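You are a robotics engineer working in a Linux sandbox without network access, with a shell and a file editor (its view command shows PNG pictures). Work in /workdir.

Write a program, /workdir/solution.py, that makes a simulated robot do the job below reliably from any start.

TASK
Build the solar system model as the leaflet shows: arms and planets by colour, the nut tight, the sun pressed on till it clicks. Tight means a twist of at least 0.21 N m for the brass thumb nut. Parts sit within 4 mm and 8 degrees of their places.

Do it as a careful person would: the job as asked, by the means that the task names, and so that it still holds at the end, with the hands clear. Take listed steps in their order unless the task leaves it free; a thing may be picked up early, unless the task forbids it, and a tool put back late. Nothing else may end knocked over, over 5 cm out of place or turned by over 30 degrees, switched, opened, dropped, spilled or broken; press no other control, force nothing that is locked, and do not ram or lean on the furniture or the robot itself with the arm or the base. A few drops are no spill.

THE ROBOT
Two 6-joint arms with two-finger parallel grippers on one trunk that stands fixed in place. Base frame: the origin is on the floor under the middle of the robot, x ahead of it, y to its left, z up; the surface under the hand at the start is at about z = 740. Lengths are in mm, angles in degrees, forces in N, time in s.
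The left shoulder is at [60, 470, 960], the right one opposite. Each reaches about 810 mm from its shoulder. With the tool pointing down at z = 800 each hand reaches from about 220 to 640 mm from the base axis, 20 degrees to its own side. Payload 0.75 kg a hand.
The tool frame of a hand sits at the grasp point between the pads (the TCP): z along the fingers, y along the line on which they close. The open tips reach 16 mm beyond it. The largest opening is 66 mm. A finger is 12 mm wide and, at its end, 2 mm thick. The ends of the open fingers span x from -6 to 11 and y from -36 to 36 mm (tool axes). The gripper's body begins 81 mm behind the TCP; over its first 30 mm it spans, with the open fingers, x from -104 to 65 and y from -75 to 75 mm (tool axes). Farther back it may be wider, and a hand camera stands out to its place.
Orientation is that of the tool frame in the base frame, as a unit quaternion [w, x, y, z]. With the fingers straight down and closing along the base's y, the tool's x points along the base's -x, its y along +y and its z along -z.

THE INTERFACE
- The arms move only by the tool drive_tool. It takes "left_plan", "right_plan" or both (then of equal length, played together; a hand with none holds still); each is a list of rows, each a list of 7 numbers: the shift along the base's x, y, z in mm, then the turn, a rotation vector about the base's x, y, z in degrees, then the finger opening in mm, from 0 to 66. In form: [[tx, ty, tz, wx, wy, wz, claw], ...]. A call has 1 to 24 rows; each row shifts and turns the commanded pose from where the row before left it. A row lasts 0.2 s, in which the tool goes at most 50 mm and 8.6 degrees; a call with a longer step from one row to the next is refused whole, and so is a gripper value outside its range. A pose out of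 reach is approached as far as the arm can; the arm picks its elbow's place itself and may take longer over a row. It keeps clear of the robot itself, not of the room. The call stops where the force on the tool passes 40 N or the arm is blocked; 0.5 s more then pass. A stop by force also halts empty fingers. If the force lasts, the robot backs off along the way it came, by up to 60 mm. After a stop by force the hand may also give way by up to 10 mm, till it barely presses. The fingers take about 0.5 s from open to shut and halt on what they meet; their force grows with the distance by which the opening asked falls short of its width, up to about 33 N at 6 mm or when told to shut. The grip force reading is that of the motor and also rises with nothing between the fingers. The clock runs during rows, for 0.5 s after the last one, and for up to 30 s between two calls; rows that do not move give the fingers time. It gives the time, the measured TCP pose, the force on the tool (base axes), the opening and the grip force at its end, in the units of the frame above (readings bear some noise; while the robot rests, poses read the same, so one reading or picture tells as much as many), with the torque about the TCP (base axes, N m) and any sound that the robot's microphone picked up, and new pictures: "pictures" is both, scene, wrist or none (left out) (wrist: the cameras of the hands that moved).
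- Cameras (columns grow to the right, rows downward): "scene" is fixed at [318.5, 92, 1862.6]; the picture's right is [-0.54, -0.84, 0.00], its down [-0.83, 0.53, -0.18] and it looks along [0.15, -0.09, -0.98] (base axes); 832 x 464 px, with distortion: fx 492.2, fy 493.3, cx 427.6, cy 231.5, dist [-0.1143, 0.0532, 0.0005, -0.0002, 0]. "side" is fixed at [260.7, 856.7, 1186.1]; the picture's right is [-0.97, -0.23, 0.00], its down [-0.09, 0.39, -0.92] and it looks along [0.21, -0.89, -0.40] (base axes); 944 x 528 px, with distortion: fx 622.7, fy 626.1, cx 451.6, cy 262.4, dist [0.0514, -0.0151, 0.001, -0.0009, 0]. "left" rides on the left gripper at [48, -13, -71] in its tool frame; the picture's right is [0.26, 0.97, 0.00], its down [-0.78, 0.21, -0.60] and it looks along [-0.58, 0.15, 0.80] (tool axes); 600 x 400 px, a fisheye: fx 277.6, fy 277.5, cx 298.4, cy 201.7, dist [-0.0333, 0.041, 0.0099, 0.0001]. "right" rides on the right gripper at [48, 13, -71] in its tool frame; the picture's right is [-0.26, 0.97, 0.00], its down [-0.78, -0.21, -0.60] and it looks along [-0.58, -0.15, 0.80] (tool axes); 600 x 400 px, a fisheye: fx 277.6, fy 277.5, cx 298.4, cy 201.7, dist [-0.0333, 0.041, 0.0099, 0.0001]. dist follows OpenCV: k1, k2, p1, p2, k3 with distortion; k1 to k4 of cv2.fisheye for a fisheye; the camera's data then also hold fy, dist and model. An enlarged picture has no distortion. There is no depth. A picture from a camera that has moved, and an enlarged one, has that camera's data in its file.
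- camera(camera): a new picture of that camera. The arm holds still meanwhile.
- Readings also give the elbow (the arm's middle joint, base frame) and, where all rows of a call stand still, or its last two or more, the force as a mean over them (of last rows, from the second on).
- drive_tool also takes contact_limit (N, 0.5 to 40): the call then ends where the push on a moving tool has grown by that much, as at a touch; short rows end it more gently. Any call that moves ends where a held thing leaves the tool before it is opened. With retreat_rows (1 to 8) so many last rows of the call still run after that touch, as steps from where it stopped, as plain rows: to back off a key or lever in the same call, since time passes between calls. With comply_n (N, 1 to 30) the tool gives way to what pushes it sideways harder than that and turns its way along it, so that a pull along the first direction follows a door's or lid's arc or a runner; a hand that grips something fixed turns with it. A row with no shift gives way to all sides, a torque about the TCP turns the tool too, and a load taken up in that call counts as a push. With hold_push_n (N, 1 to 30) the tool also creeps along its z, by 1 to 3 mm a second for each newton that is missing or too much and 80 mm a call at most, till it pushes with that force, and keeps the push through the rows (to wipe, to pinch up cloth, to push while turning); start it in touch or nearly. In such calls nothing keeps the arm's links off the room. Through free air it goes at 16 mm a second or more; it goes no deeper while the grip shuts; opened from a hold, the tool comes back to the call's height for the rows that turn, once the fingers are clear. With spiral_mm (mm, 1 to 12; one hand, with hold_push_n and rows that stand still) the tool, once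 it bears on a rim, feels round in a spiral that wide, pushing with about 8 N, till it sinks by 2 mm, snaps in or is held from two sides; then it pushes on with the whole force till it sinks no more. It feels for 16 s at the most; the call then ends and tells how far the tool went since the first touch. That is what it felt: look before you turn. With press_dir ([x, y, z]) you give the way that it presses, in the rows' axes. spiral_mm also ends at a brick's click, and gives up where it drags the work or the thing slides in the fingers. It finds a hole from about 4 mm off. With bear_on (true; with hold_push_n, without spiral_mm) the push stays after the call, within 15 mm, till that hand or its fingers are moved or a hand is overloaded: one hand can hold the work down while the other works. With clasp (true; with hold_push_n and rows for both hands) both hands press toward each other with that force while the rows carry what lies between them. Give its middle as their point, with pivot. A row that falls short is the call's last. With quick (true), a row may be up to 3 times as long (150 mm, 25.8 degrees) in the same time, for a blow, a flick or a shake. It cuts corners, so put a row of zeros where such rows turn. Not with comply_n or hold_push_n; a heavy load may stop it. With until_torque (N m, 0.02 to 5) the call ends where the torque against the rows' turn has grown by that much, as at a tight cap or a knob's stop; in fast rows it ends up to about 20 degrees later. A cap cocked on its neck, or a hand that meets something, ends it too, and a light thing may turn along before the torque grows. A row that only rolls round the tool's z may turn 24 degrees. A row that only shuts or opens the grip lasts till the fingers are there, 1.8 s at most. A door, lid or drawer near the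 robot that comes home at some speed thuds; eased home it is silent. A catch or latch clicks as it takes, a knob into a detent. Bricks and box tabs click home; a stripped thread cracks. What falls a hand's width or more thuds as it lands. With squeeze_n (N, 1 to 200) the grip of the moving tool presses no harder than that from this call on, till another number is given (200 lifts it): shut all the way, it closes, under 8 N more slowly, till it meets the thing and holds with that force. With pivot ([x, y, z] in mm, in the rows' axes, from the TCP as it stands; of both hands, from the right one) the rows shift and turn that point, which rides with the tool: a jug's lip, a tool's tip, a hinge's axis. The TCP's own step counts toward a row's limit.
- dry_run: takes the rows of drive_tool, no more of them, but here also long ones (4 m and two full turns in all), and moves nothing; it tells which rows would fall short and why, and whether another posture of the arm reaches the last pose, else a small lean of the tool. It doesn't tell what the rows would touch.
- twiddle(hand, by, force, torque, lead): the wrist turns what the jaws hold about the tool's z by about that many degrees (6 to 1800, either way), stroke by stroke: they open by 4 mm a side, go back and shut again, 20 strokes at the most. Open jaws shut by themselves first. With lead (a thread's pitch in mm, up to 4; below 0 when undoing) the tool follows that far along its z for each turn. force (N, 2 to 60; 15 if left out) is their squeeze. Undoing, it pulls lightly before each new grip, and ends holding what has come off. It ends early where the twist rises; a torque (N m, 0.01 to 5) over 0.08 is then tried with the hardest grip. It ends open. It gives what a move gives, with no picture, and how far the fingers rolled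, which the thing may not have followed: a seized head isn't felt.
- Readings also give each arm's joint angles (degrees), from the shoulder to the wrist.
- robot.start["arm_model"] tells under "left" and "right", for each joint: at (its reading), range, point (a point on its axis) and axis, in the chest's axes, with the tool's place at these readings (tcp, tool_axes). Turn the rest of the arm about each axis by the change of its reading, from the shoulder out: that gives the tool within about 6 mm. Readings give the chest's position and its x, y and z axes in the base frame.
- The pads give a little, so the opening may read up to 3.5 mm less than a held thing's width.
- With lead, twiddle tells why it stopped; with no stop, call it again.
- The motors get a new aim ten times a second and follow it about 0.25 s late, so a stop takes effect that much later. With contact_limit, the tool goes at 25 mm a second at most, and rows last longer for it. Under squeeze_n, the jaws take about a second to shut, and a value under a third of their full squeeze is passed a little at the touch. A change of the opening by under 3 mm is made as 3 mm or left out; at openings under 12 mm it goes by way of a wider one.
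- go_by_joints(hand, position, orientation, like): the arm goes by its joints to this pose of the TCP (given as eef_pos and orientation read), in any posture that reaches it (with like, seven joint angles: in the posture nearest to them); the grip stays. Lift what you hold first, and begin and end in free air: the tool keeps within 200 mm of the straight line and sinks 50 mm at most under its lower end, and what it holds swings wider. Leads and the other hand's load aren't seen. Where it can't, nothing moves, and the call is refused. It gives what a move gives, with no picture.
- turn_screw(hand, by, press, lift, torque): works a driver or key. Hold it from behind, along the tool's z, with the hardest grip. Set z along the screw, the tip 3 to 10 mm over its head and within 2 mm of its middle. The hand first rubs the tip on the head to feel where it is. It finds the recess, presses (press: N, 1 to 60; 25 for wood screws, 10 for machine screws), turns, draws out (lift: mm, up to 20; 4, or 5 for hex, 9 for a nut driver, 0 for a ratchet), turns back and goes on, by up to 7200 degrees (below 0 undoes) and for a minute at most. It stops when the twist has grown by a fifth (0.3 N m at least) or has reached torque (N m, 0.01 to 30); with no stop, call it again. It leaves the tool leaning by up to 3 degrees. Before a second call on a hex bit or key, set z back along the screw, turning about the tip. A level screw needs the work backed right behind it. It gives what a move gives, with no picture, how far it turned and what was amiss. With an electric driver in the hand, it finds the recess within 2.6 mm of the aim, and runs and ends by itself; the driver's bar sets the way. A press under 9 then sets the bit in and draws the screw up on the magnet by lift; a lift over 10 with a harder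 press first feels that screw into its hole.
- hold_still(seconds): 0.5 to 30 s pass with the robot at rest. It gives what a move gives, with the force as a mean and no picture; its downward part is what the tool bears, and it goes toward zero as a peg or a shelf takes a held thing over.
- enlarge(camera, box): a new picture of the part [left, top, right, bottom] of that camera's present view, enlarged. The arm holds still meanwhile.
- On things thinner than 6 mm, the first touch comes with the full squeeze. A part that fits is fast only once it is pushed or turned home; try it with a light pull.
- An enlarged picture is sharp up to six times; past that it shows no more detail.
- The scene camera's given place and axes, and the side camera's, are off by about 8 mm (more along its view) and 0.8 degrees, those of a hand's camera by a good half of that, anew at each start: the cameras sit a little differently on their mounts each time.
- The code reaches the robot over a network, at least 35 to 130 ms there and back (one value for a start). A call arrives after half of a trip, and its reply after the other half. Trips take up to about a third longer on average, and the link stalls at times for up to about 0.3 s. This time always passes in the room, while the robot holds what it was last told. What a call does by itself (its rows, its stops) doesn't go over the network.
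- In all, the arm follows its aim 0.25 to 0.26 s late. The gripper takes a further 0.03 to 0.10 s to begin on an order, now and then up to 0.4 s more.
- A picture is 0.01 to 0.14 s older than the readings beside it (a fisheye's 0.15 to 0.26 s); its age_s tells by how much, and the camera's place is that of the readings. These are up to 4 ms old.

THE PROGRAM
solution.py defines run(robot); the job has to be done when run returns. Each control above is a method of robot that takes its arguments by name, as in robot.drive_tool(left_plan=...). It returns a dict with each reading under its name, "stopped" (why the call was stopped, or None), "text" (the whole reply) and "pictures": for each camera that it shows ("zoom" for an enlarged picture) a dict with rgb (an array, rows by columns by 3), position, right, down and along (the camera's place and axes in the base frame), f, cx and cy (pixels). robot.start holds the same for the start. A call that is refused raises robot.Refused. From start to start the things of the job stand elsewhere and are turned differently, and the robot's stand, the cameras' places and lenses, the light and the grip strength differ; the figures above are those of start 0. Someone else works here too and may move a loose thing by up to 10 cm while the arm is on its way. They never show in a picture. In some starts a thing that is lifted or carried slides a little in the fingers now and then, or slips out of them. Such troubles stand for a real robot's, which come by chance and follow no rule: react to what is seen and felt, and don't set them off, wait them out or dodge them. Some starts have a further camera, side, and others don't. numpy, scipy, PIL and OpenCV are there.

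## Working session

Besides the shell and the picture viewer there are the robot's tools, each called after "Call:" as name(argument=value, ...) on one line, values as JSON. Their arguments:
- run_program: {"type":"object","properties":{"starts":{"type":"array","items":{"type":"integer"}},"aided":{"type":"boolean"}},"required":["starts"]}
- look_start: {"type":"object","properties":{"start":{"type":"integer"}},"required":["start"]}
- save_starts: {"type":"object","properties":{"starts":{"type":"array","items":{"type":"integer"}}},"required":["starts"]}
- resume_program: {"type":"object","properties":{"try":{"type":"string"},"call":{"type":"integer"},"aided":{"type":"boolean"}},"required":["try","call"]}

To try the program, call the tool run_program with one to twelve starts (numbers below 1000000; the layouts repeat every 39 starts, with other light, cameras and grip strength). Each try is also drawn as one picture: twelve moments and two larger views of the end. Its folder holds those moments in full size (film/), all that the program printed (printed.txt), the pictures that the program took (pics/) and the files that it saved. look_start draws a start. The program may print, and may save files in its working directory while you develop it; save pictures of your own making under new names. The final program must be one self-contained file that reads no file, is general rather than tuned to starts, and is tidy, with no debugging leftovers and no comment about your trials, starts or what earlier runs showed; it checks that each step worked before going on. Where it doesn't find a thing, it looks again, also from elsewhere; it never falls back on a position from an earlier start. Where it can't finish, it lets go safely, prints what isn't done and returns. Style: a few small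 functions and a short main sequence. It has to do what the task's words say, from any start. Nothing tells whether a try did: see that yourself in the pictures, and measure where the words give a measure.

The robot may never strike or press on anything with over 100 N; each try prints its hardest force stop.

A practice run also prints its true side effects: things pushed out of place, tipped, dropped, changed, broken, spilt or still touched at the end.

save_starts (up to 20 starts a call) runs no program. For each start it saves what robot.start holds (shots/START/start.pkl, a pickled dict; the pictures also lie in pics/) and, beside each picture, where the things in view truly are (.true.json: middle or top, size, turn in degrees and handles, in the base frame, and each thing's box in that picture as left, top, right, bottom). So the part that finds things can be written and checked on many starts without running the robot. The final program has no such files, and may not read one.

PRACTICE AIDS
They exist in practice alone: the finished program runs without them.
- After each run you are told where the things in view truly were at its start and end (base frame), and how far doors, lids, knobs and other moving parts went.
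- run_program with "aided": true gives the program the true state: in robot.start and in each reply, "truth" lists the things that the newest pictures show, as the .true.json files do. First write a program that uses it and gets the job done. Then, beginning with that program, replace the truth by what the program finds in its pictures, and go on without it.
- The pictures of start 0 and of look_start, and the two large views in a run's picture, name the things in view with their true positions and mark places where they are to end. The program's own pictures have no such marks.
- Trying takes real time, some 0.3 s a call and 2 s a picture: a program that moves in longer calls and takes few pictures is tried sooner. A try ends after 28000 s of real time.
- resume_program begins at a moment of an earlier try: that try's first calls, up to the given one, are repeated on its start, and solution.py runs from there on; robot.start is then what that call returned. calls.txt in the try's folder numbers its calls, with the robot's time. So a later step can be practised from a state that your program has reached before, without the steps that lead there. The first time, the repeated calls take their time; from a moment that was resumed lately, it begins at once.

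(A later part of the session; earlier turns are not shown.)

```bash
cd /workdir; for s in 23 25 27; do echo "== $s"; awk '/STATE jupiter$/{f=1} f' runs/045_start$s/log.txt | grep -v " pic " | cut -c1-170 | tail -32; done
```

```text
== 23
[8117 c1894 t3761]   arm saturn arm [(np.float64(0.59), np.float64(0.71), np.float64(10.7))]
[8117 c1894 t3761]   arm uranus arm [(np.float64(0.59), np.float64(0.62), np.float64(-0.1))]
[8117 c1894 t3761]   arm neptune arm [(np.float64(0.8), np.float64(0.84), np.float64(-0.5))]
[8117 c1894 t3761] look over {'mars': np.float64(0.81), 'earth': np.float64(0.89), 'venus': np.float64(0.86), 'mercury': np.float64(0.63), 'neptune': np.float64(0.88), 'u
[8127 c1903 t3761]   arm mercury arm [(np.float64(0.41), np.float64(0.53), np.float64(0.1))]
[8127 c1903 t3761]   arm venus arm [(np.float64(0.45), np.float64(0.5), np.float64(-0.5))]
[8127 c1903 t3761]   arm earth arm [(np.float64(0.46), np.float64(0.54), np.float64(0.7))]
[8127 c1903 t3761]   arm mars arm [(np.float64(0.62), np.float64(0.73), np.float64(1.3))]
[8127 c1903 t3761]   arm jupiter arm [(np.float64(0.48), np.float64(0.56), np.float64(1.3))]
[8127 c1903 t3761]   arm saturn arm [(np.float64(0.6), np.float64(0.71), np.float64(10.8))]
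[8127 c1903 t3761]   arm uranus arm [(np.float64(0.59), np.float64(0.62), np.float64(-0.1))]
[8127 c1903 t3761]   arm neptune arm [(np.float64(0.81), np.float64(0.84), np.float64(-0.5))]
[8127 c1903 t3761] look over {'mars': np.float64(0.81), 'earth': np.float64(0.89), 'venus': np.float64(0.86), 'mercury': np.float64(0.63), 'neptune': np.float64(0.87), 'u
[8136 c1912 t3761]   arm mercury arm [(np.float64(0.4), np.float64(0.52), np.float64(0.2))]
[8136 c1912 t3761]   arm venus arm [(np.float64(0.45), np.float64(0.5), np.float64(-0.4))]
[8136 c1912 t3761]   arm earth arm [(np.float64(0.48), np.float64(0.56), np.float64(0.6))]
[8137 c1912 t3761]   arm mars arm [(np.float64(0.62), np.float64(0.72), np.float64(1.3))]
[8137 c1912 t3761]   arm jupiter arm [(np.float64(0.48), np.float64(0.56), np.float64(1.3))]
[8137 c1912 t3761]   arm saturn arm [(np.float64(0.6), np.float64(0.71), np.float64(10.7))]
[8137 c1912 t3761]   arm uranus arm [(np.float64(0.59), np.float64(0.63), np.float64(-0.1))]
[8137 c1912 t3761]   arm neptune arm [(np.float64(0.8), np.float64(0.84), np.float64(-0.5))]
[8137 c1912 t3761] look over {'mars': np.float64(0.81), 'earth': np.float64(0.89), 'venus': np.float64(0.85), 'mercury': np.float64(0.63), 'neptune': np.float64(0.88), 'u
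[8145 c1921 t3761]   arm mercury arm [(np.float64(0.41), np.float64(0.53), np.float64(0.2))]
[8145 c1921 t3761]   arm venus arm [(np.float64(0.44), np.float64(0.5), np.float64(-0.4))]
[8145 c1921 t3761]   arm earth arm [(np.float64(0.47), np.float64(0.55), np.float64(0.7))]
[8145 c1921 t3761]   arm mars arm [(np.float64(0.63), np.float64(0.73), np.float64(1.4))]
[8145 c1921 t3761]   arm jupiter arm [(np.float64(0.49), np.float64(0.57), np.float64(1.3))]
[8145 c1921 t3761]   arm saturn arm [(np.float64(0.6), np.float64(0.71), np.float64(10.8))]
[8145 c1921 t3761]   arm uranus arm [(np.float64(0.59), np.float64(0.62), np.float64(-0.0))]
[8145 c1921 t3761]   arm neptune arm [(np.float64(0.81), np.float64(0.84), np.float64(-0.4))]
[8145 c1921 t3761] look over {'mars': np.float64(0.81), 'earth': np.float64(0.89), 'venus': np.float64(0.86), 'mercury': np.float64(0.62), 'neptune': np.float64(0.87), 'u
[8145 c1921 t3761] END cpu 569.80 rss 300
== 25
[7069 c1502 t3073]   arm saturn arm [(np.float64(0.61), np.float64(0.72), np.float64(10.4))]
[7069 c1502 t3073]   arm uranus arm [(np.float64(0.68), np.float64(0.71), np.float64(1.0))]
[7069 c1502 t3073]   arm neptune arm [(np.float64(0.79), np.float64(0.84), np.float64(1.6))]
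[7069 c1502 t3073] look over {'mars': np.float64(0.79), 'earth': np.float64(0.77), 'venus': np.float64(0.8), 'mercury': np.float64(0.68), 'neptune': np.float64(0.9), 'ura
[7084 c1510 t3073]   arm mercury arm [(np.float64(0.38), np.float64(0.48), np.float64(-0.6)), (np.float64(0.31), np.float64(0.4), np.float64(-2.6)), (np.float64(0.37), np
[7084 c1510 t3073]   arm venus arm [(np.float64(0.4), np.float64(0.46), np.float64(1.0)), (np.float64(0.31), np.float64(0.39), np.float64(-1.4)), (np.float64(0.4), np.flo
[7084 c1510 t3073]   arm earth arm [(np.float64(0.57), np.float64(0.6), np.float64(-0.1))]
[7085 c1510 t3073]   arm mars arm [(np.float64(0.62), np.float64(0.7), np.float64(1.0))]
[7085 c1510 t3073]   arm jupiter arm [(np.float64(0.47), np.float64(0.57), np.float64(2.4))]
[7085 c1510 t3073]   arm saturn arm [(np.float64(0.6), np.float64(0.71), np.float64(10.5))]
[7085 c1510 t3073]   arm uranus arm [(np.float64(0.68), np.float64(0.71), np.float64(1.0))]
[7085 c1510 t3073]   arm neptune arm [(np.float64(0.79), np.float64(0.84), np.float64(1.6))]
[7085 c1510 t3073] look over {'mars': np.float64(0.8), 'earth': np.float64(0.77), 'venus': np.float64(0.79), 'mercury': np.float64(0.68), 'neptune': np.float64(0.9), 'ura
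[7098 c1518 t3073]   arm mercury arm [(np.float64(0.37), np.float64(0.47), np.float64(-0.6)), (np.float64(0.31), np.float64(0.41), np.float64(-2.7)), (np.float64(0.38), n
[7098 c1518 t3073]   arm venus arm [(np.float64(0.4), np.float64(0.46), np.float64(0.9)), (np.float64(0.32), np.float64(0.39), np.float64(-1.2)), (np.float64(0.39), np.fl
[7098 c1518 t3073]   arm earth arm [(np.float64(0.57), np.float64(0.61), np.float64(-0.2))]
[7098 c1518 t3073]   arm mars arm [(np.float64(0.62), np.float64(0.7), np.float64(0.9))]
[7098 c1518 t3073]   arm jupiter arm [(np.float64(0.46), np.float64(0.56), np.float64(2.4))]
[7098 c1518 t3073]   arm saturn arm [(np.float64(0.6), np.float64(0.71), np.float64(10.4))]
[7098 c1518 t3073]   arm uranus arm [(np.float64(0.68), np.float64(0.71), np.float64(0.9))]
[7098 c1518 t3073]   arm neptune arm [(np.float64(0.79), np.float64(0.85), np.float64(1.5))]
[7098 c1518 t3073] look over {'mars': np.float64(0.8), 'earth': np.float64(0.77), 'venus': np.float64(0.79), 'mercury': np.float64(0.68), 'neptune': np.float64(0.89), 'ur
[7111 c1526 t3073]   arm mercury arm [(np.float64(0.39), np.float64(0.49), np.float64(-0.6)), (np.float64(0.31), np.float64(0.39), np.float64(-2.7)), (np.float64(0.37), n
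[7111 c1526 t3073]   arm venus arm [(np.float64(0.4), np.float64(0.46), np.float64(0.9))]
[7111 c1526 t3073]   arm earth arm [(np.float64(0.57), np.float64(0.61), np.float64(-0.2))]
[7111 c1526 t3073]   arm mars arm [(np.float64(0.63), np.float64(0.7), np.float64(0.9))]
[7111 c1526 t3073]   arm jupiter arm [(np.float64(0.48), np.float64(0.57), np.float64(2.4))]
[7111 c1526 t3073]   arm saturn arm [(np.float64(0.61), np.float64(0.71), np.float64(10.5))]
[7111 c1526 t3073]   arm uranus arm [(np.float64(0.68), np.float64(0.71), np.float64(1.0))]
[7111 c1526 t3073]   arm neptune arm [(np.float64(0.8), np.float64(0.84), np.float64(1.6))]
[7112 c1526 t3073] look over {'mars': np.float64(0.79), 'earth': np.float64(0.77), 'venus': np.float64(0.79), 'mercury': np.float64(0.69), 'neptune': np.float64(0.9), 'ur
[7112 c1526 t3073] END cpu 490.05 rss 306
== 27
[8041 c1773 t3617]   arm saturn arm [(np.float64(0.68), np.float64(0.76), np.float64(10.1))]
[8041 c1773 t3617]   arm uranus arm [(np.float64(0.61), np.float64(0.66), np.float64(-1.4))]
[8041 c1773 t3617]   arm neptune arm [(np.float64(0.71), np.float64(0.8), np.float64(-0.6))]
[8041 c1773 t3617] look over {'mars': np.float64(0.81), 'earth': np.float64(0.87), 'venus': np.float64(0.85), 'mercury': np.float64(0.59), 'neptune': np.float64(0.75), 'u
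[8050 c1781 t3617]   arm mercury arm [(np.float64(0.19), np.float64(0.34), np.float64(-1.7)), (np.float64(0.19), np.float64(0.34), np.float64(-2.9)), (np.float64(0.2), np
[8050 c1781 t3617]   arm venus arm [(np.float64(0.15), np.float64(0.39), np.float64(-1.1)), (np.float64(0.08), np.float64(0.33), np.float64(-2.6)), (np.float64(0.16), np.
[8050 c1781 t3617]   arm earth arm [(np.float64(0.6), np.float64(0.66), np.float64(-0.1))]
[8050 c1781 t3617]   arm mars arm [(np.float64(0.48), np.float64(0.57), np.float64(-2.3))]
[8050 c1781 t3617]   arm jupiter arm [(np.float64(0.51), np.float64(0.56), np.float64(2.0))]
[8050 c1781 t3617]   arm saturn arm [(np.float64(0.68), np.float64(0.76), np.float64(10.2))]
[8050 c1781 t3617]   arm uranus arm [(np.float64(0.6), np.float64(0.66), np.float64(-1.4))]
[8050 c1781 t3617]   arm neptune arm [(np.float64(0.71), np.float64(0.8), np.float64(-0.5))]
[8050 c1781 t3617] look over {'mars': np.float64(0.8), 'earth': np.float64(0.88), 'venus': np.float64(0.85), 'mercury': np.float64(0.57), 'neptune': np.float64(0.75), 'ur
[8061 c1789 t3617]   arm mercury arm [(np.float64(0.19), np.float64(0.33), np.float64(-1.4)), (np.float64(0.2), np.float64(0.37), np.float64(-2.7)), (np.float64(0.2), np.
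[8061 c1789 t3617]   arm venus arm [(np.float64(0.14), np.float64(0.38), np.float64(-1.2)), (np.float64(0.07), np.float64(0.3), np.float64(-2.7)), (np.float64(0.16), np.f
[8061 c1789 t3617]   arm earth arm [(np.float64(0.61), np.float64(0.66), np.float64(-0.1))]
[8061 c1789 t3617]   arm mars arm [(np.float64(0.46), np.float64(0.54), np.float64(-2.1))]
[8061 c1789 t3617]   arm jupiter arm [(np.float64(0.52), np.float64(0.57), np.float64(2.0))]
[8061 c1789 t3617]   arm saturn arm [(np.float64(0.68), np.float64(0.76), np.float64(10.2))]
[8061 c1789 t3617]   arm uranus arm [(np.float64(0.61), np.float64(0.66), np.float64(-1.3))]
[8061 c1789 t3617]   arm neptune arm [(np.float64(0.71), np.float64(0.8), np.float64(-0.5))]
[8061 c1789 t3617] look over {'mars': np.float64(0.81), 'earth': np.float64(0.88), 'venus': np.float64(0.85), 'mercury': np.float64(0.58), 'neptune': np.float64(0.75), 'u
[8074 c1797 t3617]   arm mercury arm [(np.float64(0.2), np.float64(0.35), np.float64(-1.3)), (np.float64(0.19), np.float64(0.35), np.float64(-2.9)), (np.float64(0.19), np
[8074 c1797 t3617]   arm venus arm [(np.float64(0.16), np.float64(0.39), np.float64(-1.1)), (np.float64(0.09), np.float64(0.35), np.float64(-2.3)), (np.float64(0.17), np.
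[8074 c1797 t3617]   arm earth arm [(np.float64(0.6), np.float64(0.66), np.float64(-0.1))]
[8074 c1797 t3617]   arm mars arm [(np.float64(0.47), np.float64(0.56), np.float64(-2.2))]
[8074 c1797 t3617]   arm jupiter arm [(np.float64(0.53), np.float64(0.58), np.float64(2.0))]
[8074 c1797 t3617]   arm saturn arm [(np.float64(0.68), np.float64(0.76), np.float64(10.2))]
[8074 c1797 t3617]   arm uranus arm [(np.float64(0.61), np.float64(0.66), np.float64(-1.3))]
[8074 c1797 t3617]   arm neptune arm [(np.float64(0.71), np.float64(0.8), np.float64(-0.6))]
[8074 c1797 t3617] look over {'mars': np.float64(0.81), 'earth': np.float64(0.87), 'venus': np.float64(0.85), 'mercury': np.float64(0.59), 'neptune': np.float64(0.75), 'u
[8074 c1797 t3617] END cpu 603.81 rss 314
```

```bash
cd /workdir; cat src/e_parts.py; cat src/h_plan.py
```

```text
# ---------------------------------------------------------------- the parts
TABLE, BOARD = 740., 8.
HUB_TOP, POST_TOP, SOCKET_RING, BAR, PEG, PIN, BOSS, NUT = 40., 108., 31., 10., 15., 14., 22., 14.
PROUD = {'nut': 7.5, 'sun': 1.}  # how far over their seats these parts stay until they are screwed or pressed down
PLANETS = {  # colour of the arm and of the ball, length of the arm, radius of the ball; in their order round the base
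    'mercury': ('grey', 'stone', 53, 9), 'venus': ('white', 'white', 66, 12), 'earth': ('blue', 'blue', 79, 12.5),
    'mars': ('red', 'rust', 92, 10.5), 'jupiter': ('orange', 'amber', 107, 23), 'saturn': ('yellow', 'gold', 123, 19),
    'uranus': ('teal', 'teal', 139, 16), 'neptune': ('purple', 'purple', 155, 15.5)}

# Where a part can be gripped: between two of its points, so wide, closing along the axes marked, with the fingers leaning
# so freely from its upright, and with that point so far along the fingers (from the deepest hold to the slightest).
Handle = namedtuple('Handle', 'start end width closing lean depths cost')


class Part:
    """A part's shape, the ways in which it may rest and be gripped, its seat in the model and where it is now.
    It goes down on to its seat by its stroke. Its crown is the level and the gap at which fingertips can press on it."""

    def __init__(self, name, kind, solids, handles=(), rests=((0, 0, 0),), on=None, seat=np.eye(4), stroke=0., crown=None):
        self.name, self.kind, self.solids, self.colour = name, kind, solids, solids[0].colour
        self.handles, self.rests, self.on, self.seat = handles, np.array([rot(r) for r in rests]), on, seat
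        self.stroke, self.crown, self.proud, self.stemmed = stroke, crown, PROUD.get(kind, 0.), kind in ('ball', 'sun')
        self.carrier, self.local, self.grasp, self.grasps, self.misses, self.fast = None, None, None, [], [], not self.proud
        self.foot = min(s.T[2, 3] - s.half[2] for s in solids) * Z
        painted = [s for s in solids if s.colour != 'unknown']
        cores = [cloud([s], -2.5, -min(.8, s.half[2] / 2), 50 if s is solids[0] else 12) for s in painted]
        for hole in solids[-1:] * (kind in ('ring', 'nut')):
            cores[0] = cores[0][np.hypot(*cores[0][:, :2].T) > hole.half[0] + 1]
        self.core = np.vstack(cores)
        self.core_paints = np.repeat([PAINT[s.colour] for s in painted], [len(c) for c in cores])
        self.halo, self.skin = cloud(solids, 3, 6, 60), cloud(solids, -.5, 0, 240)
        self.middle, half = solids[0].T[:3, 3], solids[0].half
        self.size = np.linalg.norm(self.skin - self.middle, axis=1).max()
        self.area = 3.5 * half[0] * half[1]
        self.marks = self.middle + np.diag([half[0] * (kind in ('arm', 'base')), 0, 30])
        self.spins = spins(kind)
        self.wobble = np.minimum(250 / np.array([max(half[1:]), max(half[::2]), max(half[:2])]), 15)

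    @property
    def T(self):
        return self.carrier.T @ self.local if self.carrier else self.local

    @property
    def centre(self):
        return at(self.T, self.middle)

    @property
    def goal(self):
        return self.on.T @ self.seat

    @property
    def seated(self):
        return self.carrier is self.on

    @property
    def tip(self):
        """The foot of an arm's pin, in its own frame."""
        return self.solids[2].T[:3, 3] * [1, 1, 0] + BAR * Z

    def turned(self, A, B):
        """By how many degrees two poses of the part differ, in the ways that show."""
        return norm(rotvec(inv(A) @ B)) if self.kind == 'arm' else angle(A[:3, 2], B[:3, 2])

    def offset(self, goal):
        """How far the part's foot is from where it is at the goal."""
        return at(self.T, self.foot) - at(goal, self.foot)

    def rise(self, goal):
        """How high the part stands over its goal; infinitely high if it is not in line with it."""
        offset = self.offset(goal)
        return offset[2] if norm(offset[:2]) < 5.5 and offset[2] > -5 and self.turned(self.T, goal) < 20 else np.inf

    def put(self, T, carrier=None):
        """Notes the part's pose, and the hand or the part that it moves with."""
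        self.carrier, self.local = carrier, inv(carrier.T) @ T if carrier else T


def spins(kind):
    """Turns about a part's middle that leave its main solid as it is."""
    if kind == 'arm':
        return np.array([turn(flip * Z) @ turn(roll * X) for flip in (0, 180) for roll in range(0, 360, 15)])
    if kind in ('ball', 'sun'):
        return np.array([turn(tilt * heading(way)) for tilt in range(0, 180, 12)
                         for way in np.arange(0, 360, 12 / np.sin(np.radians(tilt + .1)))])
    return np.array([turn(way * Z) for way in (range(0, 360, 5) if kind == 'base' else [0])])


def make_base():
    solids = [rod(79.2, 0, 18, 'navy'), rod(46, 18, HUB_TOP, 'wood'), rod(3.8, HUB_TOP, POST_TOP - 1.5, 'unknown')]
    for i, (colour, *_) in enumerate(PLANETS.values()):
        solids += placed([box([-5.28, -5.28, HUB_TOP], [5.28, 5.28, HUB_TOP + .05], 'hole', pose(SOCKET_RING * X)),
                          rod(10.07, 18, 18.05, colour, 61.45)], turn(45 * i * Z))
    return Part('base', 'base', solids, [Handle(64 * Z, 72 * Z, 8, X + Y, .4, (6, 10), 0)])


def make_arm(name, colour, length, base, index):
    solids = [box([-5.8, -5.85, 0], [length - 6.2, 5.85, 9.8], colour), box([-5, -5, -15], [5, 5, 0], colour),
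              rod(2.75, 9.8, 23.5, 'brass', length - 12)]
    near, far = np.array([2, 0, BAR / 2]), np.array([length - 14, 0, BAR / 2])
    handles = [Handle(near, near + 22 * X, 12, Y, .4, (10.5, 14), 0), Handle(near, far, 12, Y, .6, (10.5, 14), .2),
               Handle(near, far, BAR, Z, 1, (10.5, 14), .2), Handle(-9 * Z, -11 * Z, 10, X, 9, (10.5, 14), 1)]
    return Part(name + ' arm', 'arm', solids, handles, [(0, 0, 0), (0, 5, 0), (90, 0, 0), (-90, 0, 0)],
                base, turn(45 * index * Z) @ pose([SOCKET_RING, 0, HUB_TOP]), PEG, (BAR, 2))


def make_ball(name, kind, colour, radius, stem, length, on, foot, stroke, more=()):
    reach = radius + length
    lying = np.degrees(np.arccos(radius / np.hypot(reach, stem)) + np.arctan2(stem, reach))
    solids = [ball(radius - .15, 0, colour), rod(stem, -reach, -.8 * radius, colour), *more]
    handles = [Handle(0 * Z, 0 * Z, 2 * radius, X + Y + (1 if more else .1) * Z, lean, (5, 9), 0) for lean in (.4, .6, 2)]
    handles += [Handle((4 - reach) * Z, (8 - reach) * Z, 2 * stem, X + Y, 9, (9, 13), .5)]
    return Part(name, kind, solids, handles, [(0, 0, 0), (0, 0, 0), (lying, 0, 0), (lying, 0, 0), (115, 0, 0), (160, 0, 0)],
                on, pose(foot + reach * Z), stroke, (.9 * radius, .85 * radius))


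def make_parts():
    base = make_base()
    parts = [base]
    for i, (name, (colour, paint, length, radius)) in enumerate(PLANETS.items()):
        arm = make_arm(name, colour, length, base, i)
        ledge = [rod(21.5, -5, -2, paint)] * (name == 'saturn')
        parts += [arm, make_ball(name, 'ball', paint, radius, 6.3, 15.4, arm, [length - 12, 0, BAR], PIN, ledge)]
    clamp = HUB_TOP + BAR
    parts += [make_ball('sun', 'sun', 'sun', 28.2, 7.9, 12.1, base, (POST_TOP - 12) * Z, 13),
              Part('clamp disc', 'disc', [rod(39.5, 0, 3.5, 'navy'), rod(11, 3.5, BOSS, 'navy'), rod(4.3, BOSS, BOSS + .05, 'unknown')],
                   [Handle(13 * Z, 15 * Z, 22, X + Y, .3, (8, 11), 0)], on=base, seat=pose(clamp * Z), stroke=POST_TOP - clamp, crown=(3.5, 40)),
              Part('nut', 'nut', [rod(14.7, 4, NUT, 'brass'), rod(8.7, 0, 4, 'brass'), rod(4.1, NUT, NUT + .05, 'unknown')],
                   [Handle(9 * Z, 9 * Z, 29.4, X + Y, 0, (9, 10), 0)], on=base, seat=pose((clamp + BOSS) * Z), stroke=POST_TOP - clamp - BOSS),
              Part('ring', 'ring', [rod(29, 0, 4, 'brown'), rod(19.5, 4, 4.05, 'unknown')],
                   [Handle(2 * Z, 2 * Z, 58, X + Y, lean, (depth, 14), 0) for lean, depth in ((.1, 12), (.5, 9))], seat=pose(-2 * Z), stroke=16, crown=(4, 46))]
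    parts = {part.name: part for part in parts}
    parts['ring'].on = parts['saturn']
    return parts


def make_boards():
    """The board on the left, with blocks for the arms, and the one on the right, with pegs for the planets."""
    rows, slab = (120, 40, -40, -120), box([-165, -130, 0], [165, 130, BOARD], 'wood')
    blocks = [box([x - 12.5, y - 5, BOARD], [x + 12.5, y + 5, BOARD + 16], 'wood') for x, ys in zip(rows, (62, 21, 75, 5)) for y in (ys, -115)]
    pegs = [rod(4, BOARD, BOARD + 11, 'wood', x, y) for x, y in [(x, y) for x in rows for y in (85, 0)] + [(-40, -85)]]
    return [Part('board', 'board', [slab, *fittings]) for fittings in (blocks, pegs)]


# ---------------------------------------------------------------- planning ways
MARGIN = 22.


def clearance(hand, room, T, q, far=MARGIN):
    """How far the hand, with what it holds, keeps from the room's solids at a tool pose."""
    points, radii = hand.skin(T, q, hand.held.grasp.width if hand.held else hand.opening)
    if hand.held:
        points, radii = np.vstack([points, at(T @ hand.held.local, hand.held.skin)]), np.r_[radii, np.ones(len(hand.held.skin))]
    return room.clearance(points, radii, far)


def way_is_free(hand, room, stations, ends):
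    """Whether a way through joint readings keeps the margin, which may shrink toward the clearances at its two ends."""
    way = [stations[0]]
    for a, b in zip(stations, stations[1:]):
        way += list(np.linspace(a, b, int(np.abs(b - a) @ [10, 10, 8, 3, 3, 2] / 35) + 2)[1:])
    for i in RANDOM.permutation(len(way)):
        needed = min(MARGIN, *(end - 2 + np.abs(way[i] - way[k]) @ [1.5, 1.5, 1, .3, .3, .2] for end, k in zip(ends, (0, -1))))
        if clearance(hand, room, hand.true_at(way[i]), way[i]) < needed:
            return False
    return True


def find_way(hand, goal):
    """The shortest of many ways that back off, cross over and come in to the goal's joint readings, if any is free."""
    room, start = hand.bench.room(hand), hand.joints()
    ends, legs = [clearance(hand, room, hand.true_at(q), q) for q in (start, goal)], []
    for q in (start, goal):
        backs = [hand.solve(hand.true_at(q) @ pose(-back * Z)) for back in (50, 110)]
        legs.append([q - [0, lift, 0, 0, 0, 0] for lift in (0, 3, 7, 12, 20)] + [back for back in backs if strain(back) < np.inf])
    ways = [[start, a, b, goal] for a in legs[0] for b in legs[1]]
    for way in ways * 3:
        via = (way[1] + way[2]) / 2 + RANDOM.normal(0, 1, 6) * [14, 10, 20, 15, 15, 30] + [0, -12, 12, 0, 0, 0]
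        ways += [[*way[:2], via, *way[2:]]] * bool(np.isfinite(strain(via)))
    ways.sort(key=lambda way: np.linalg.norm(np.diff(way, axis=0) * [1, 1, 1, .4, .4, .3], axis=1).sum())
    return next((way[1:] for way in ways if way_is_free(hand, room, way, ends)), None)


def travel(hand, T, rest=0):
    """Takes the hand to about the pose T by a free way; the other hand is parked where it bars all ways."""
    way = find_way(hand, hand.solve(T))
    if way is None and not hand.other.held:
        park(hand.other)
        way = find_way(hand, hand.solve(T))
    if way is None or hand.swing(way, rest=rest)['stopped']:
        raise Trouble(f'the {hand.name} hand has no free way')


def park(hand):
    """Takes a hand out of the other's way and out of the view from above."""
    goal = hand.solve(pose([230, -480 * hand.side, 1060], facing(180 - 20 * hand.side)))
    if np.abs(goal - hand.joints()).max() > 5:
        way = find_way(hand, goal)
        if way is None or hand.swing(way)['stopped']:
            raise Trouble(f'the {hand.name} hand cannot get out of the way')


def vantage(hand, points, hiders, wish, span=(170, 280), margin=MARGIN, avoid=(), n=2500):
    """A tool pose from which the hand's camera sees the points. wish gives the cost of lines of sight and postures."""
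    target, room = points.mean(0), hand.bench.room(hand, avoid)
    R, distance = random_axes(n, 75), RANDOM.uniform(*span, (n, 1))
    off_axis = RANDOM.uniform(np.clip(np.linalg.norm(points - target, axis=1).max() / distance, .28, .7), .8)
    sights = np.einsum('nij,nj->ni', R, np.cos(off_axis) * Z - np.sin(off_axis) * unit(hand.mount[:3, 3] * [1, 1, 0]))
    eyes = target - distance * sights
    tools = poses(eyes - R @ hand.mount[:3, 3], R)
    q = hand.solve(tools)
    costs = strain(q) + wish(sights, q) + distance[:, 0] / 150 + np.abs(q - hand.joints()).max(1) / 250
    best, least = None, np.inf
    for i in np.argsort(costs)[:500]:
        if costs[i] < least and clearance(hand, room, tools[i], q[i], margin) >= margin:
            depth = cast(hiders + hand.gripper(tools[i], hand.opening)[:2], eyes[i], unit(points - eyes[i]))[1]
            cost = costs[i] + 4 * np.mean(depth < np.linalg.norm(points - eyes[i], axis=1))
            best, least = (tools[i], cost) if cost < least else (best, least)
    if best is None:
        raise Trouble(f'the {hand.name} hand finds no place to look from')
    return best


# ---------------------------------------------------------------- planning grasps
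Grasp = namedtuple('Grasp', 'G point width cost')  # the tool's pose in the part's frame, and the point between the pads
Hold = namedtuple('Hold', 'cost hand grasp T opening')  # a grasp that works with the part at pose T
Route = namedtuple('Route', 'cost first next')  # a way to the seat: the hold that it begins with, and the one that follows
PASSING, TOO_DEAR = 2., 32.  # the cost of passing a part from hand to hand, and that of a route which is not worth trying


def grasps(hand, part):
    """New random grasps at the part's handles in which the fingers touch it nowhere else. They are added to those known."""
    own, known = Room(part.solids), len(part.grasps)
    for i in range(700):
        handle = part.handles[i % len(part.handles)]
        point, depth = handle.start + RANDOM.random() * (handle.end - handle.start), RANDOM.uniform(*handle.depths)
        y = unit(RANDOM.normal(size=3) * handle.closing)
        R = axes(np.cross(y, np.cross(RANDOM.normal(0, handle.lean, 3) - Z, y)), y) @ rot(-90 * Z)
        G = pose(point - R @ [.17 * depth * (part.kind != 'nut') + .3, 0, depth], R)
        if own.clearance(at(G, hand.points + (handle.width + 3) * hand.travel), hand.radii[:len(hand.points)], 3) > .9:
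            part.grasps.append(Grasp(G, point, handle.width, handle.cost + (depth - handle.depths[0]) / 6))
    return part.grasps[known:]


def leeway(hand, room, T, q, opening):
    """How far the hand keeps from the room's solids at a tool pose, and on its way back from there along the fingers."""
    points, radii = hand.skin(T, q, opening)
    return min(room.clearance(points - back * T[:3, 2], radii, 8) for back in (0, 15, 40, 70))


def holds(hand, choices, places, extra, room, plays, floor, care=1):
    """For each grasp, the hold at the best of the part's places at which the hand gets to it and away again.
    extra is the cost of each place, plays are the gaps beside the part to try, floor gives the fingers' lowest level.
    An awkward posture costs the more, the more care is asked for; so does a pose like one in which the hand has lately failed."""
    tools = places[None] @ np.array([grasp.G for grasp in choices])[:, None]
    q = hand.solve(tools)
    costs = care * strain(q) + strain(hand.solve(pose(80 * Z) @ tools)) + strain(hand.solve(tools @ pose(-90 * Z)))
    costs = costs / 3 + extra + (angle(tools[..., :3, 2], -Z) / 45) ** 2
    costs += sum(np.exp(-(((tools - T) * [1.6, 1.6, 1.6, .01]) ** 2).sum((2, 3))) for T in hand.failures)
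    found = []
    for grasp, cost, tool, joints in zip(choices, costs, tools, q):
        best = Hold(np.inf, hand, grasp, None, None)
        for k, play in product(np.argsort(cost + RANDOM.random(len(cost)) / 4)[:3 + 60 // len(choices)], plays):
            opening, tight = min(grasp.width + 2 * play, OPEN), .12 * (plays[0] - play)
            if cost[k] + tight < best.cost - .2:
                points, radii = hand.skin(tool[k], joints[k], opening)
                spare = (points[:, 2] - 2 * np.minimum(radii, 10)).min() - floor(grasp)
                gap = leeway(hand, room, tool[k], joints[k], opening) if spare > .3 else 0
                total = cost[k] + tight + 3 / max(gap, .1) + .5 / (max(spare, 0) + .5) + grasp.cost
                best = Hold(total, hand, grasp, places[k], opening) if gap > .8 and total < best.cost else best
        found.append(best)
    return found


def pick_holds(hand, part, choices):
    """The holds by which a hand can take a part from where it rests. An arm may be gripped a little askew."""
    skin, bench = at(part.T, part.skin), hand.bench
    skews = np.array([0, -12, 12, -24, 24] if part.kind == 'arm' else [0])
    places = np.array([part.T @ pose(part.middle) @ turn(skew * X) @ pose(-part.middle) for skew in skews])

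    def floor(grasp):
        lowest = skin[np.linalg.norm((skin - at(part.T, grasp.point))[:, :2], axis=1) < 8 + grasp.width / 2, 2].min()
        return np.clip(TABLE + BOARD + 2, lowest - 7 * (part.kind == 'ring'), lowest) - .5

    room = Room(bench.solids(part) + bench.walls(skin[:, 2].min()) + bench.snags)
    return holds(hand, choices, places, np.abs(skews) / 8, room, (9, 5), floor)


def seat_holds(hand, part, choices, short=0.):
    """The holds by which a hand can bring a part to its seat, or so much short of it, and let go of it there."""
    places = np.array([part.goal @ pose(short * Z, rot(way * Z)) for way in ([0] if part.kind == 'arm' else range(0, 360, 15))])
    room = Room(hand.bench.solids(part) + hand.bench.walls())
    found = holds(hand, choices, places, 0., room, (5, 3), lambda grasp: TABLE + 12, 6)
    return [hold._replace(cost=hold.cost + (norm(hold.grasp.point[:2]) / 22) ** 2) for hold in found]


def hands_apart(a, b):
    """How far two grippers at the same part keep from each other, also while either comes or goes."""
    gaps = []
    for mover, holder in ((a, b), (b, a)):
        room, hand = Room(holder.hand.gripper(holder.grasp.G, holder.grasp.width)), mover.hand
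        points = hand.points + min(mover.grasp.width + 12, OPEN) * hand.travel
        for back in (0, 25):
            gaps.append(room.clearance(at(mover.grasp.G, points - back * Z), hand.radii[:len(points)], 10))
            if gaps[-1] < 3:
                return gaps[-1]
    return min(gaps)


def meeting(give, take, n=6000):
    """A pose of the part in the air at which both hands can hold it, or None."""
    bench, R = give.hand.bench, random_axes(n, 70)
    tools = poses(RANDOM.uniform([bench.edge + 70, -150, 880], [bench.edge + 260, 150, 960], (n, 3)), R)
    places, costs = tools @ inv(give.grasp.G), (tools[:, 2, 3] - 880) / 100
    for hold in (give, take):
        for back in (0, 60):
            costs = costs + strain(hold.hand.solve(places @ hold.grasp.G @ pose(-back * Z))) / 2
        costs = costs + (angle((places @ hold.grasp.G)[:, :3, 2], -Z) / 60) ** 4
    fixed = bench.solids(*(hand.held for hand in bench.hands)) + bench.walls(CLUTTER)
    for i in np.argsort(costs)[:40]:
        if costs[i] < 5 and all(clear_of(hold, places[i], Room(fixed), MARGIN + 3) for hold in (give, take)) and \
                clear_of(take, places[i], Room(give.hand.solids(tools[i], give.grasp.width)[-3:]), 15):
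            return places[i]


def clear_of(hold, T, room, margin):
    tool = T @ hold.grasp.G
    return room.clearance(*hold.hand.skin(tool, hold.hand.solve(tool), hold.opening), margin) >= margin


def cheapest(choices):
    return min(choices, key=lambda choice: choice.cost)


def thinned(choices, count):
    """At most so many of the choices, in the order of their cost: all the cheapest, and ever fewer of the dearer ones."""
    ranked = sorted((choice for choice in choices if choice.cost < TOO_DEAR), key=lambda choice: choice.cost)
    return [ranked[i - 1] for i in np.unique(np.geomspace(1, len(ranked) + .5, count).astype(int))] if ranked else []


def best_pass(gives, takes, best):
    """The cheapest route on which a part is passed from one of some holds to one of the others; or the best route so far."""
    gives, takes = thinned(gives, 400), thinned(takes, 400)
    for cost, give, take in thinned((Route(a.cost + b.cost + PASSING, a, b) for a in gives for b in takes), 4000):
        if cost < best.cost - .8:
            gap = hands_apart(give, take)
            if gap >= 3 and cost + 8 / gap < best.cost - .1 and meeting(give, take) is not None:
                best = Route(cost + 8 / gap, give, take)
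    return best


def feeders(hand, part, takes):
    """Some holds of a hand from which the part can be passed to one of the other hand's; each costs what is still to be done."""
    takes, gives = thinned(takes, 25), [Hold(grasp.cost, hand, grasp, None, grasp.width + 12) for grasp in part.grasps[:120]]
    routes = [best_pass([give], takes, Route(TOO_DEAR, None, None)) for give in gives]
    return [route.first._replace(cost=route.cost) for route in routes if route.first]


def best_route(part, holds, seats, best, passes):
    """The cheapest route from each hand's holds to those at the seat with up to so many passes; or the best route so far."""
    for count in range(passes):
        if count and best.cost > 7 + 3.5 * count:
            seats = {hand: feeders(hand, part, seats[hand.other]) for hand in seats}
        elif count:
            break
        for hand in holds:
            best = best_pass(holds[hand], seats[hand.other], best)
    return best


def plan(bench, part):
    """The hold by which to pick a part up so that it can be seated, by the same hand or after it is passed between them; or None."""
    picks, seats, part.grasps = {hand: [] for hand in bench.hands}, {hand: [] for hand in bench.hands}, []
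    best = Route(TOO_DEAR, None, None)
    for good_enough, passes in ((7, 1), (9, 1), (11, 1), (16, 3)):
        choices = grasps(bench.hands[0], part)
        for hand in bench.hands:
            picks[hand] += pick_holds(hand, part, choices)
            seats[hand] += seat_holds(hand, part, choices)
            best = cheapest([best, *(Route(a.cost + b.cost - a.grasp.cost, a, b) for a, b in zip(picks[hand], seats[hand]))])
        best = best_route(part, picks, seats, best, passes)
        if best.cost < good_enough:
            note('PLAN', part.name, len(part.grasps), best.cost, brief(best.first), brief(best.next))
            return best.first


def present_hold(hand):
    part = hand.held
    return Hold(0., hand, part.grasp._replace(G=inv(part.local)), part.T, part.grasp.width + 12)


def onward(hand):
    """The next hold on the held part's way: the present grasp at the seat, or one of the other hand."""
    part, now = hand.held, present_hold(hand)
    direct = cheapest(seat_holds(hand, part, [now.grasp], short)[0] for short in (0, 5))
    seats = {each: seat_holds(each, part, part.grasps) for each in hand.bench.hands}
    best = best_route(part, {hand: [now]}, seats, Route(min(direct.cost - PASSING, TOO_DEAR), now, direct), 3)
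    if best.next.cost == np.inf:
        raise Trouble(f'the {part.name} cannot be seated as it is held')
    note('ONWARD', best.cost, brief(best.next))
    return best.next
```

```bash
cd /workdir; for s in 25 27; do echo "== $s"; awk '/STATE uranus$/{f=1} /STATE ring$/{f=0} f' runs/045_start$s/log.txt | grep -E "STATE|support|CHECK|hover|entry|pushed|leeway|measure|route|onward" | cut -c1-150 | tail -42; done
```

```text
== 25
[6280 c1304 t2740] measure 0.23 [-0.3  0.6 -1.1 -0.4  0.7 -0. ] [ 0.5 -2.3 13.1] 2
[6280 c1304 t2740] leeway 8
[6316 c1311 t2749] hover 1.32 [ 0.4 -1.1  1.1]
[6323 c1312 t2751] entry [ 0.4 -0.5 -2.2]
[6333 c1313 t2753] pushed [ 1.2  0.1 -1.9]
[6337 c1315 t2753] support 0.53 [-0.1 -0.2 -1.9 -0.2  0.   0. ]
[6338 c1315 t2753] measure 0.19 [-0.4 -0.2  0.9  1.9 -0.8 -0. ] [ 0.4  1.3 -0.4] 1
[6375 c1321 t2761] support 0.33 [ 0.5  1.5  0.4 -0.  -0.1 -0. ]
[6377 c1321 t2761] CHECK saturn 0.33 [-0.2 -1.7 -2.  -1.1  0.1 -0. ]
[6377 c1321 t2761] STATE saturn
[6440 c1337 t2808] STATE jupiter_picked
[6477 c1344 t2827] support 0.64 [-0.7 -0.8 -0.1  0.   0.   0.3]
[6477 c1344 t2827] measure 0.19 [ 1.1 -0.2  2.   2.2 -0.2 -0. ] [-0.2  1.7 31.2] 1
[6488 c1346 t2834] support 0.64 [-0.9 -0.9 -0.1  0.2  0.2  0.4]
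[6490 c1346 t2834] measure 0.18 [ 1.1  0.   2.8  2.2  0.4 -0. ] [-0.7  1.9 31. ] 2
[6490 c1346 t2834] leeway 8
[6507 c1353 t2842] hover 1.12 [-0.2  1.1  1.6]
[6512 c1354 t2844] entry [ 1.   2.8 -1.3]
[6520 c1357 t2846] support 0.61 [-0.8 -0.8 -0.4 -0.   0.2  0.3]
[6521 c1357 t2846] measure 0.22 [-0.4 -0.1 -0.9  0.  -0.1 -0. ] [-0.5  1.8 18.9] 1
[6539 c1360 t2854] support 0.63 [-0.7 -0.9 -0.4 -0.   0.2  0.4]
[6540 c1360 t2854] measure 0.23 [-0.5 -0.3 -1.2  0.1 -0.3 -0. ] [-0.4  2.1 19.1] 2
[6540 c1360 t2854] leeway 8
[6558 c1367 t2863] hover 0.59 [0.5 0.2 2.1]
[6562 c1368 t2864] entry [ 0.2  0.1 -6.2]
[6570 c1369 t2866] pushed [ 1.   1.2 -2.6]
[6573 c1371 t2866] support 0.58 [ 0.4 -0.8 -1.8 -0.3  0.1  0.5]
[6574 c1371 t2866] measure 0.19 [ 0.8 -0.1  0.6 -0.2  1.2  0. ] [ 0.1  0.4 -0.6] 1
[6607 c1376 t2872] support 0.71 [ 0.1 -0.6 -0.5 -0.1 -0.1  0.3]
[6608 c1376 t2872] CHECK jupiter 0.24 [-0.4  0.2 -0.9 -0.2 -1.   0. ]
[6608 c1376 t2872] STATE jupiter
[6690 c1391 t2919] STATE ring_picked
[6775 c1399 t2947] support 0.38 [-0.3 -0.4 -1.  -0.3 -0.1 -0.1]
[6775 c1399 t2947] measure 0.33 [ 0.4 -0.3 -0.1 -0.9 -0.7  0. ] [-1.1  0.8 33.3] 1
[6775 c1399 t2947] leeway 8
[6786 c1402 t2952] hover 2.99 [-1.2 -1.1 -4.2]
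[6790 c1403 t2953] entry [-2.8 -2.2 -9.1]
[6805 c1404 t2954] pushed [-1.1 -0.6 -2. ]
[6810 c1406 t2954] support 0.49 [ 0.4 -0.9 -2.5 -0.2 -0.   0.3]
[6811 c1406 t2954] measure 0.55 [-0.1 -0.   0.2 -1.1  0.7  0. ] [-0.7 -0.5 -0.4] 2
[6849 c1411 t2961] support 0.55 [-0.  -1.6 -1.6 -0.2 -0.2  0.2]
[6850 c1411 t2961] CHECK ring 0.58 [-0.7 -0.4 -0.4 -0.3  0.2 -0. ]
== 27
[7331 c1587 t3315] measure 0.22 [ 0.4  0.1 -0.5 -0.2 -0.2 -0. ] [-0.2 -6.1 18.6] 2
[7331 c1587 t3315] leeway 8
[7340 c1590 t3320] hover 0.85 [ 0.5 -0.4  1.5]
[7343 c1591 t3321] entry [ 0.8 -0.4 -1.4]
[7353 c1592 t3324] pushed [ 2.8 -2.7 -2.9]
[7357 c1594 t3324] support 0.51 [-0.9  0.8 -1.5 -0.3  0.2 -0.6]
[7358 c1594 t3324] measure 0.24 [-0.7  0.3  0.6 -0.3 -0.2 -0. ] [ 0.3  0.4 -1. ] 1
[7396 c1600 t3330] support 0.49 [-1.8 -1.1 -0.4 -0.  -0.2 -0.2]
[7397 c1600 t3330] CHECK saturn 0.21 [ 1.9  2.2 -0.4  1.4  2.3  0. ]
[7397 c1600 t3330] STATE saturn
[7470 c1618 t3378] STATE jupiter_picked
[7524 c1627 t3403] support 0.59 [-0.2 -0.2 -0.3  0.2 -0.   0.1]
[7525 c1627 t3403] measure 0.23 [ 0.4  0.1  1.6 -1.  -0.1 -0. ] [-0.4 -2.2 26.9] 1
[7535 c1629 t3409] support 0.61 [-0.2 -0.1 -0.3  0.1 -0.   0.1]
[7537 c1629 t3409] measure 0.27 [ 0.5 -0.7  1.8 -0.4 -0.6 -0. ] [-0.2 -2.7 26.2] 1
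[7557 c1632 t3419] support 0.66 [-0.3 -0.3 -0.3  0.2 -0.1  0.3]
[7559 c1632 t3419] measure 0.25 [ 0.6 -0.3  2.6  0.2 -0.2 -0. ] [-0.5 -2.3 25.7] 2
[7559 c1632 t3419] leeway 8
[7574 c1639 t3428] hover 1.09 [1.  0.4 1.7]
[7581 c1640 t3430] entry [ 0.9 -0.2 -7.7]
[7590 c1641 t3431] pushed [ 1.7  1.4 -1.2]
[7594 c1643 t3431] support 0.71 [ 0.1 -1.2 -0.9  0.2  0.1  0.7]
[7595 c1643 t3431] measure 0.27 [-0.4 -0.3 -1.2 -1.1  0.7 -0. ] [-0.  -1.5 -1.4] 1
[7624 c1649 t3437] support 0.77 [-0.3 -0.2 -0.2  0.1 -0.1  0.2]
[7625 c1649 t3437] CHECK jupiter 0.33 [ 0.5  0.2 -1.1 -0.5  0.5 -0. ]
[7625 c1649 t3437] STATE jupiter
[7713 c1667 t3488] STATE ring_picked
[7790 c1674 t3511] support 0.42 [-0.5 -0.1 -1.1 -0.3  0.  -0.2]
[7791 c1674 t3511] measure 0.42 [ 0.2 -0.4  0.2 -1.2  0.1 -0. ] [ 0.3  0.6 31. ] 1
[7791 c1674 t3511] leeway 8
[7807 c1678 t3517] hover 0.73 [ 0.4 -0.2  1.5]
[7811 c1679 t3518] entry [ 2.4 -1.1 -2.4]
[7821 c1682 t3520] support 0.42 [-0.5  0.1 -1.1 -0.4  0.  -0.2]
[7821 c1682 t3520] measure 0.49 [-0.3  0.1 -0.1 -0.1  0.  -0. ] [ 0.9 -4.9 14.8] 0
[7821 c1682 t3520] leeway 8
[7842 c1689 t3528] hover 1.09 [ 0.8 -0.5  3.3]
[7846 c1690 t3530] entry [ 1.6 -0.8 -2.7]
[7862 c1691 t3532] pushed [ 1.9  0.7 -1.9]
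[7868 c1693 t3532] support 0.52 [ 0.9  0.3 -3.1 -0.2  0.4  0.2]
[7868 c1693 t3532] measure 0.51 [-0.1 -0.1 -0.  -0.4  0.5  0. ] [ 0.7 -0.1  0.4] 2
[7896 c1698 t3538] support 0.62 [-1.5 -0.6 -1.3 -0.2  0.3 -0.3]
[7897 c1698 t3538] CHECK ring 0.56 [-0.7  0.1 -0.4 -0.3 -0.  -0. ]
```

```bash
cd /workdir; for s in 23 25 27; do echo "== $s"; grep -E "arm saturn arm|nut holds|CHECK saturn arm" runs/045_start$s/log.txt | sed 's/np.float64//g' | cut -c1-220 | head -5; awk '/STATE saturn_picked/{f=1} /STATE saturn$/{f=0} f' runs/045_start$s/log.txt | grep -E "support|measure|pushed|entry|hover" | cut -c1-120 | head -12; done; grep -n -A42 "^def sight_arm" src/i_look.py
```

```text
== 23
[3580 c839 t1722] CHECK saturn arm 0.53 [ 0.9  0.3  1.  -3.7  1.6 -0.2]
[3847 c919 t1855]   arm saturn arm [((0.63), (0.73), (1.7))]
[4270 c1012 t2047] nut holds 5.40 (right c0.4 p[ 0.  0. 16.] w44 z[ 0.  0. -1.] lean0 o46) (left c2.4 p[142.   0.   5.] w12 z[-0.2  0.  -1. ] lean11 o28) (-145, 275)
[7439 c1693 t3444]   arm saturn arm [((0.38), (0.61), (-1.1)), ((0.05), (0.13), (-8.9)), ((0.07), (0.16), (-8.3)), ((0.38), (0.6), (-1.1)), ((0.38), (0.6), (-1.1)), ((0.24), (0.39), (1.5)), ((0.05), (0.11), (7.5)), ((0.0
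[7452 c1695 t3449]   arm saturn arm [((0.38), (0.59), (-1.2)), ((0.05), (0.12), (-8.9)), ((0.06), (0.14), (-8.3)), ((0.38), (0.59), (-1.2)), ((0.38), (0.59), (-1.2)), ((0.3), (0.47), (-0.1)), ((0.04), (0.09), (7.8)), ((0
[7439 c1693 t3444] support 0.61 [ 0.5 -0.7 -0.4  0.1  0.2  0.5]
[7440 c1693 t3444] measure 0.18 [ 0.6 -0.1 -0.8 -1.3  1.1 -0. ] [-2.2  1.  25.5] 1
[7452 c1695 t3449] support 0.59 [ 0.6 -0.7 -0.8  0.   0.3  0.5]
[7453 c1695 t3449] measure 0.21 [ 0.6  0.7 -0.5 -1.3  0.7 -0. ] [-2.   1.5 25.4] 2
[7469 c1700 t3457] hover 0.85 [-0.1  0.6  0.7]
[7477 c1701 t3458] entry [ 1.3  1.9 -3.7]
[7490 c1702 t3460] pushed [ 0.8  1.7 -1.8]
[7495 c1704 t3460] support 0.58 [ 1.9  0.1 -1.5 -0.1  0.   0.7]
[7496 c1704 t3460] measure 0.19 [ 0.2 -0.5 -0.7 -1.2  0.1 -0. ] [ 0.3 -0.7 -1.7] 1
[7537 c1710 t3467] support 0.39 [-0.1 -1.2 -1.7 -0.1 -0.   0.3]
== 25
[2903 c669 t1370] CHECK saturn arm 0.23 [-0.3  0.7  1.  -3.8 -0.3 -0.1]
[3171 c737 t1481]   arm saturn arm [((0.52), (0.6), (1.5))]
[3818 c825 t1699] nut holds 6.15 (right c0.5 p[ 0.  0. 16.] w44 z[ 0.  0. -1.] lean0 o46) (left c3.2 p[110.   0.   5.] w12 z[-0.5  0.  -0.9] lean30 o28) (-145, 275)
[6199 c1294 t2721]   arm saturn arm [((0.47), (0.63), (3.8))]
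[6212 c1296 t2727]   arm saturn arm [((0.42), (0.61), (3.6))]
[6199 c1294 t2721] support 0.63 [ 0.1 -0.8 -0.8 -0.   0.1  0.2]
[6200 c1294 t2721] measure 0.23 [ 0.8 -0.3  0.1 -0.8  1.7  0. ] [ 2.2 -0.7 26.8] 1
[6212 c1296 t2727] support 0.61 [-0.3 -0.9 -0.8 -0.3  0.2  0.1]
[6214 c1296 t2727] measure 0.23 [ 1.3 -0.2  0.7 -0.1  1.8  0. ] [ 2.2 -0.3 26.6] 2
[6222 c1298 t2731] hover 0.64 [ 0.1 -0.6  1.3]
[6228 c1299 t2732] entry [ 3.1 -0.5 -1.3]
[6243 c1302 t2734] support 0.52 [-0.4 -0.2 -1.3 -0.3 -0.1 -0.2]
[6244 c1302 t2734] measure 0.24 [-0.6  0.2 -0.7 -0.6  1.2 -0. ] [ 0.2 -2.4 13.1] 1
[6278 c1304 t2740] support 0.51 [-0.4 -0.3 -1.  -0.4 -0.1 -0.1]
[6280 c1304 t2740] measure 0.23 [-0.3  0.6 -1.1 -0.4  0.7 -0. ] [ 0.5 -2.3 13.1] 2
[6316 c1311 t2749] hover 1.32 [ 0.4 -1.1  1.1]
[6323 c1312 t2751] entry [ 0.4 -0.5 -2.2]
== 27
[3502 c821 t1665] CHECK saturn arm 0.47 [ 0.5  0.1  0.9 -2.1  2.8  0.1]
[3680 c872 t1750]   arm saturn arm [((0.47), (0.56), (0.1))]
[4103 c953 t1934] nut holds 5.66 (right c0.4 p[ 0.  0. 17.] w44 z[ 0.  0. -1.] lean0 o46) (left c2.7 p[126.   0.   5.] w12 z[-0.4  0.  -0.9] lean23 o28) (-145, 275)
[7268 c1571 t3290]   arm saturn arm [((0.36), (0.64), (2.9)), ((0.02), (0.09), (-10.5)), ((0.03), (0.1), (-6.2)), ((0.18), (0.38), (-1.0)), ((0.36), (0.64), (2.9)), ((0.36), (0.64), (2.9)), ((0.36), (0.64), (3.0)), ((0.0
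[7280 c1573 t3296]   arm saturn arm [((0.41), (0.66), (3.0))]
[7268 c1571 t3290] support 0.64 [-0.4 -0.3 -0.7 -0.2  0.  -0. ]
[7268 c1571 t3290] measure 0.24 [-2.  -1.9  2.3 -0.6  1.1  0. ] [-1.  -0.2 28.5] 1
[7280 c1573 t3296] support 0.66 [-0.4 -0.2 -0.7 -0.1  0.1 -0. ]
[7281 c1573 t3296] measure 0.22 [-2.  -2.   2.5 -0.5  1.1 -0. ] [-0.7 -0.3 28.4] 2
[7297 c1580 t3304] hover 2.67 [-1.4 -2.3  2.5]
[7303 c1581 t3306] entry [ 0.2 -5.4 -1.4]
[7315 c1585 t3309] support 0.67 [-0.3  0.1 -1.  -0.1  0.1 -0.1]
[7318 c1585 t3309] measure 0.19 [ 0.6  0.1 -0.2 -0.2 -0.4 -0. ] [-0.  -6.1 18.6] 1
[7330 c1587 t3315] support 0.64 [-0.4  0.2 -0.8 -0.   0.  -0.2]
[7331 c1587 t3315] measure 0.22 [ 0.4  0.1 -0.5 -0.2 -0.2 -0. ] [-0.2 -6.1 18.6] 2
[7340 c1590 t3320] hover 0.85 [ 0.5 -0.4  1.5]
[7343 c1591 t3321] entry [ 0.8 -0.4 -1.4]
243:def sight_arm(views, parts, prior, hiders):
244-    """The pose of an arm with the parts on it, the share of their outline seen, and the views shifted to agree on it.
245-    An arm may swivel in its socket; by how much it has is noted."""
246-    arm, found = parts[0], []
247-    tops = [s for part in parts[1:] for s in placed(part.solids, inv(arm.T) @ part.T)]
248-    swivels = np.degrees(np.arange(-20, 21, 5) / arm.tip[0])
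249-    for guess in [arm.T, *(arm.goal @ turn(swivel * Z) for swivel in swivels[np.abs(swivels) < 8])]:
250-        T, _, share, shifted = fit(views, arm.solids + tops, guess, prior, hiders, reaches(views, guess @ pose(arm.tip), 4))
251-        found.append((share * overlap(shifted, arm, T, placed(tops, T) + hiders), T, share, shifted))
252-        if found[0][0] > .4:
253-            break
254-    note('  arm', arm.name, [(round(f[0], 2), round(f[2], 2), round(at(inv(arm.goal) @ f[1], arm.tip)[1], 1)) for f in found])
255-    _, T, share, shifted = max(found, key=lambda sighting: sighting[0])
256-    if share > .25:
257-        arm.put(arm.goal @ turn(bearing(at(inv(arm.goal) @ T, arm.tip)) * Z), arm.on)
258-    return T, share, shifted
259-
260-
261-def look_over(bench, parts):
262-    """Looks at the model from above. It notes how the arms have swivelled; parts that do not show in their places count as loose again."""
263-    view, base = overview(bench)[0], bench.base
264-    view.slack = 4
265-    T, _, _, views = fit([view], base.solids, base.T, spread(.1, [.1, .1, 1]), placed(bench.fitted(), base.T))
266-    views[0].slack = .3
267-    base.put(upright(T))
268-    for arm in bench.arms():
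269-        sight_arm(views, bench.load(arm), spread([1, 1, .3], [.1, .1, 2]), bench.solids(*bench.load(arm)))
270-    note('look over', {part.name: round(overlap(views, part, part.T, bench.solids(part)), 2) for part in parts})
271-    for part in [part for part in parts if overlap(views, part, part.T, bench.solids(part)) < .3]:
272-        part.put(part.T)
```

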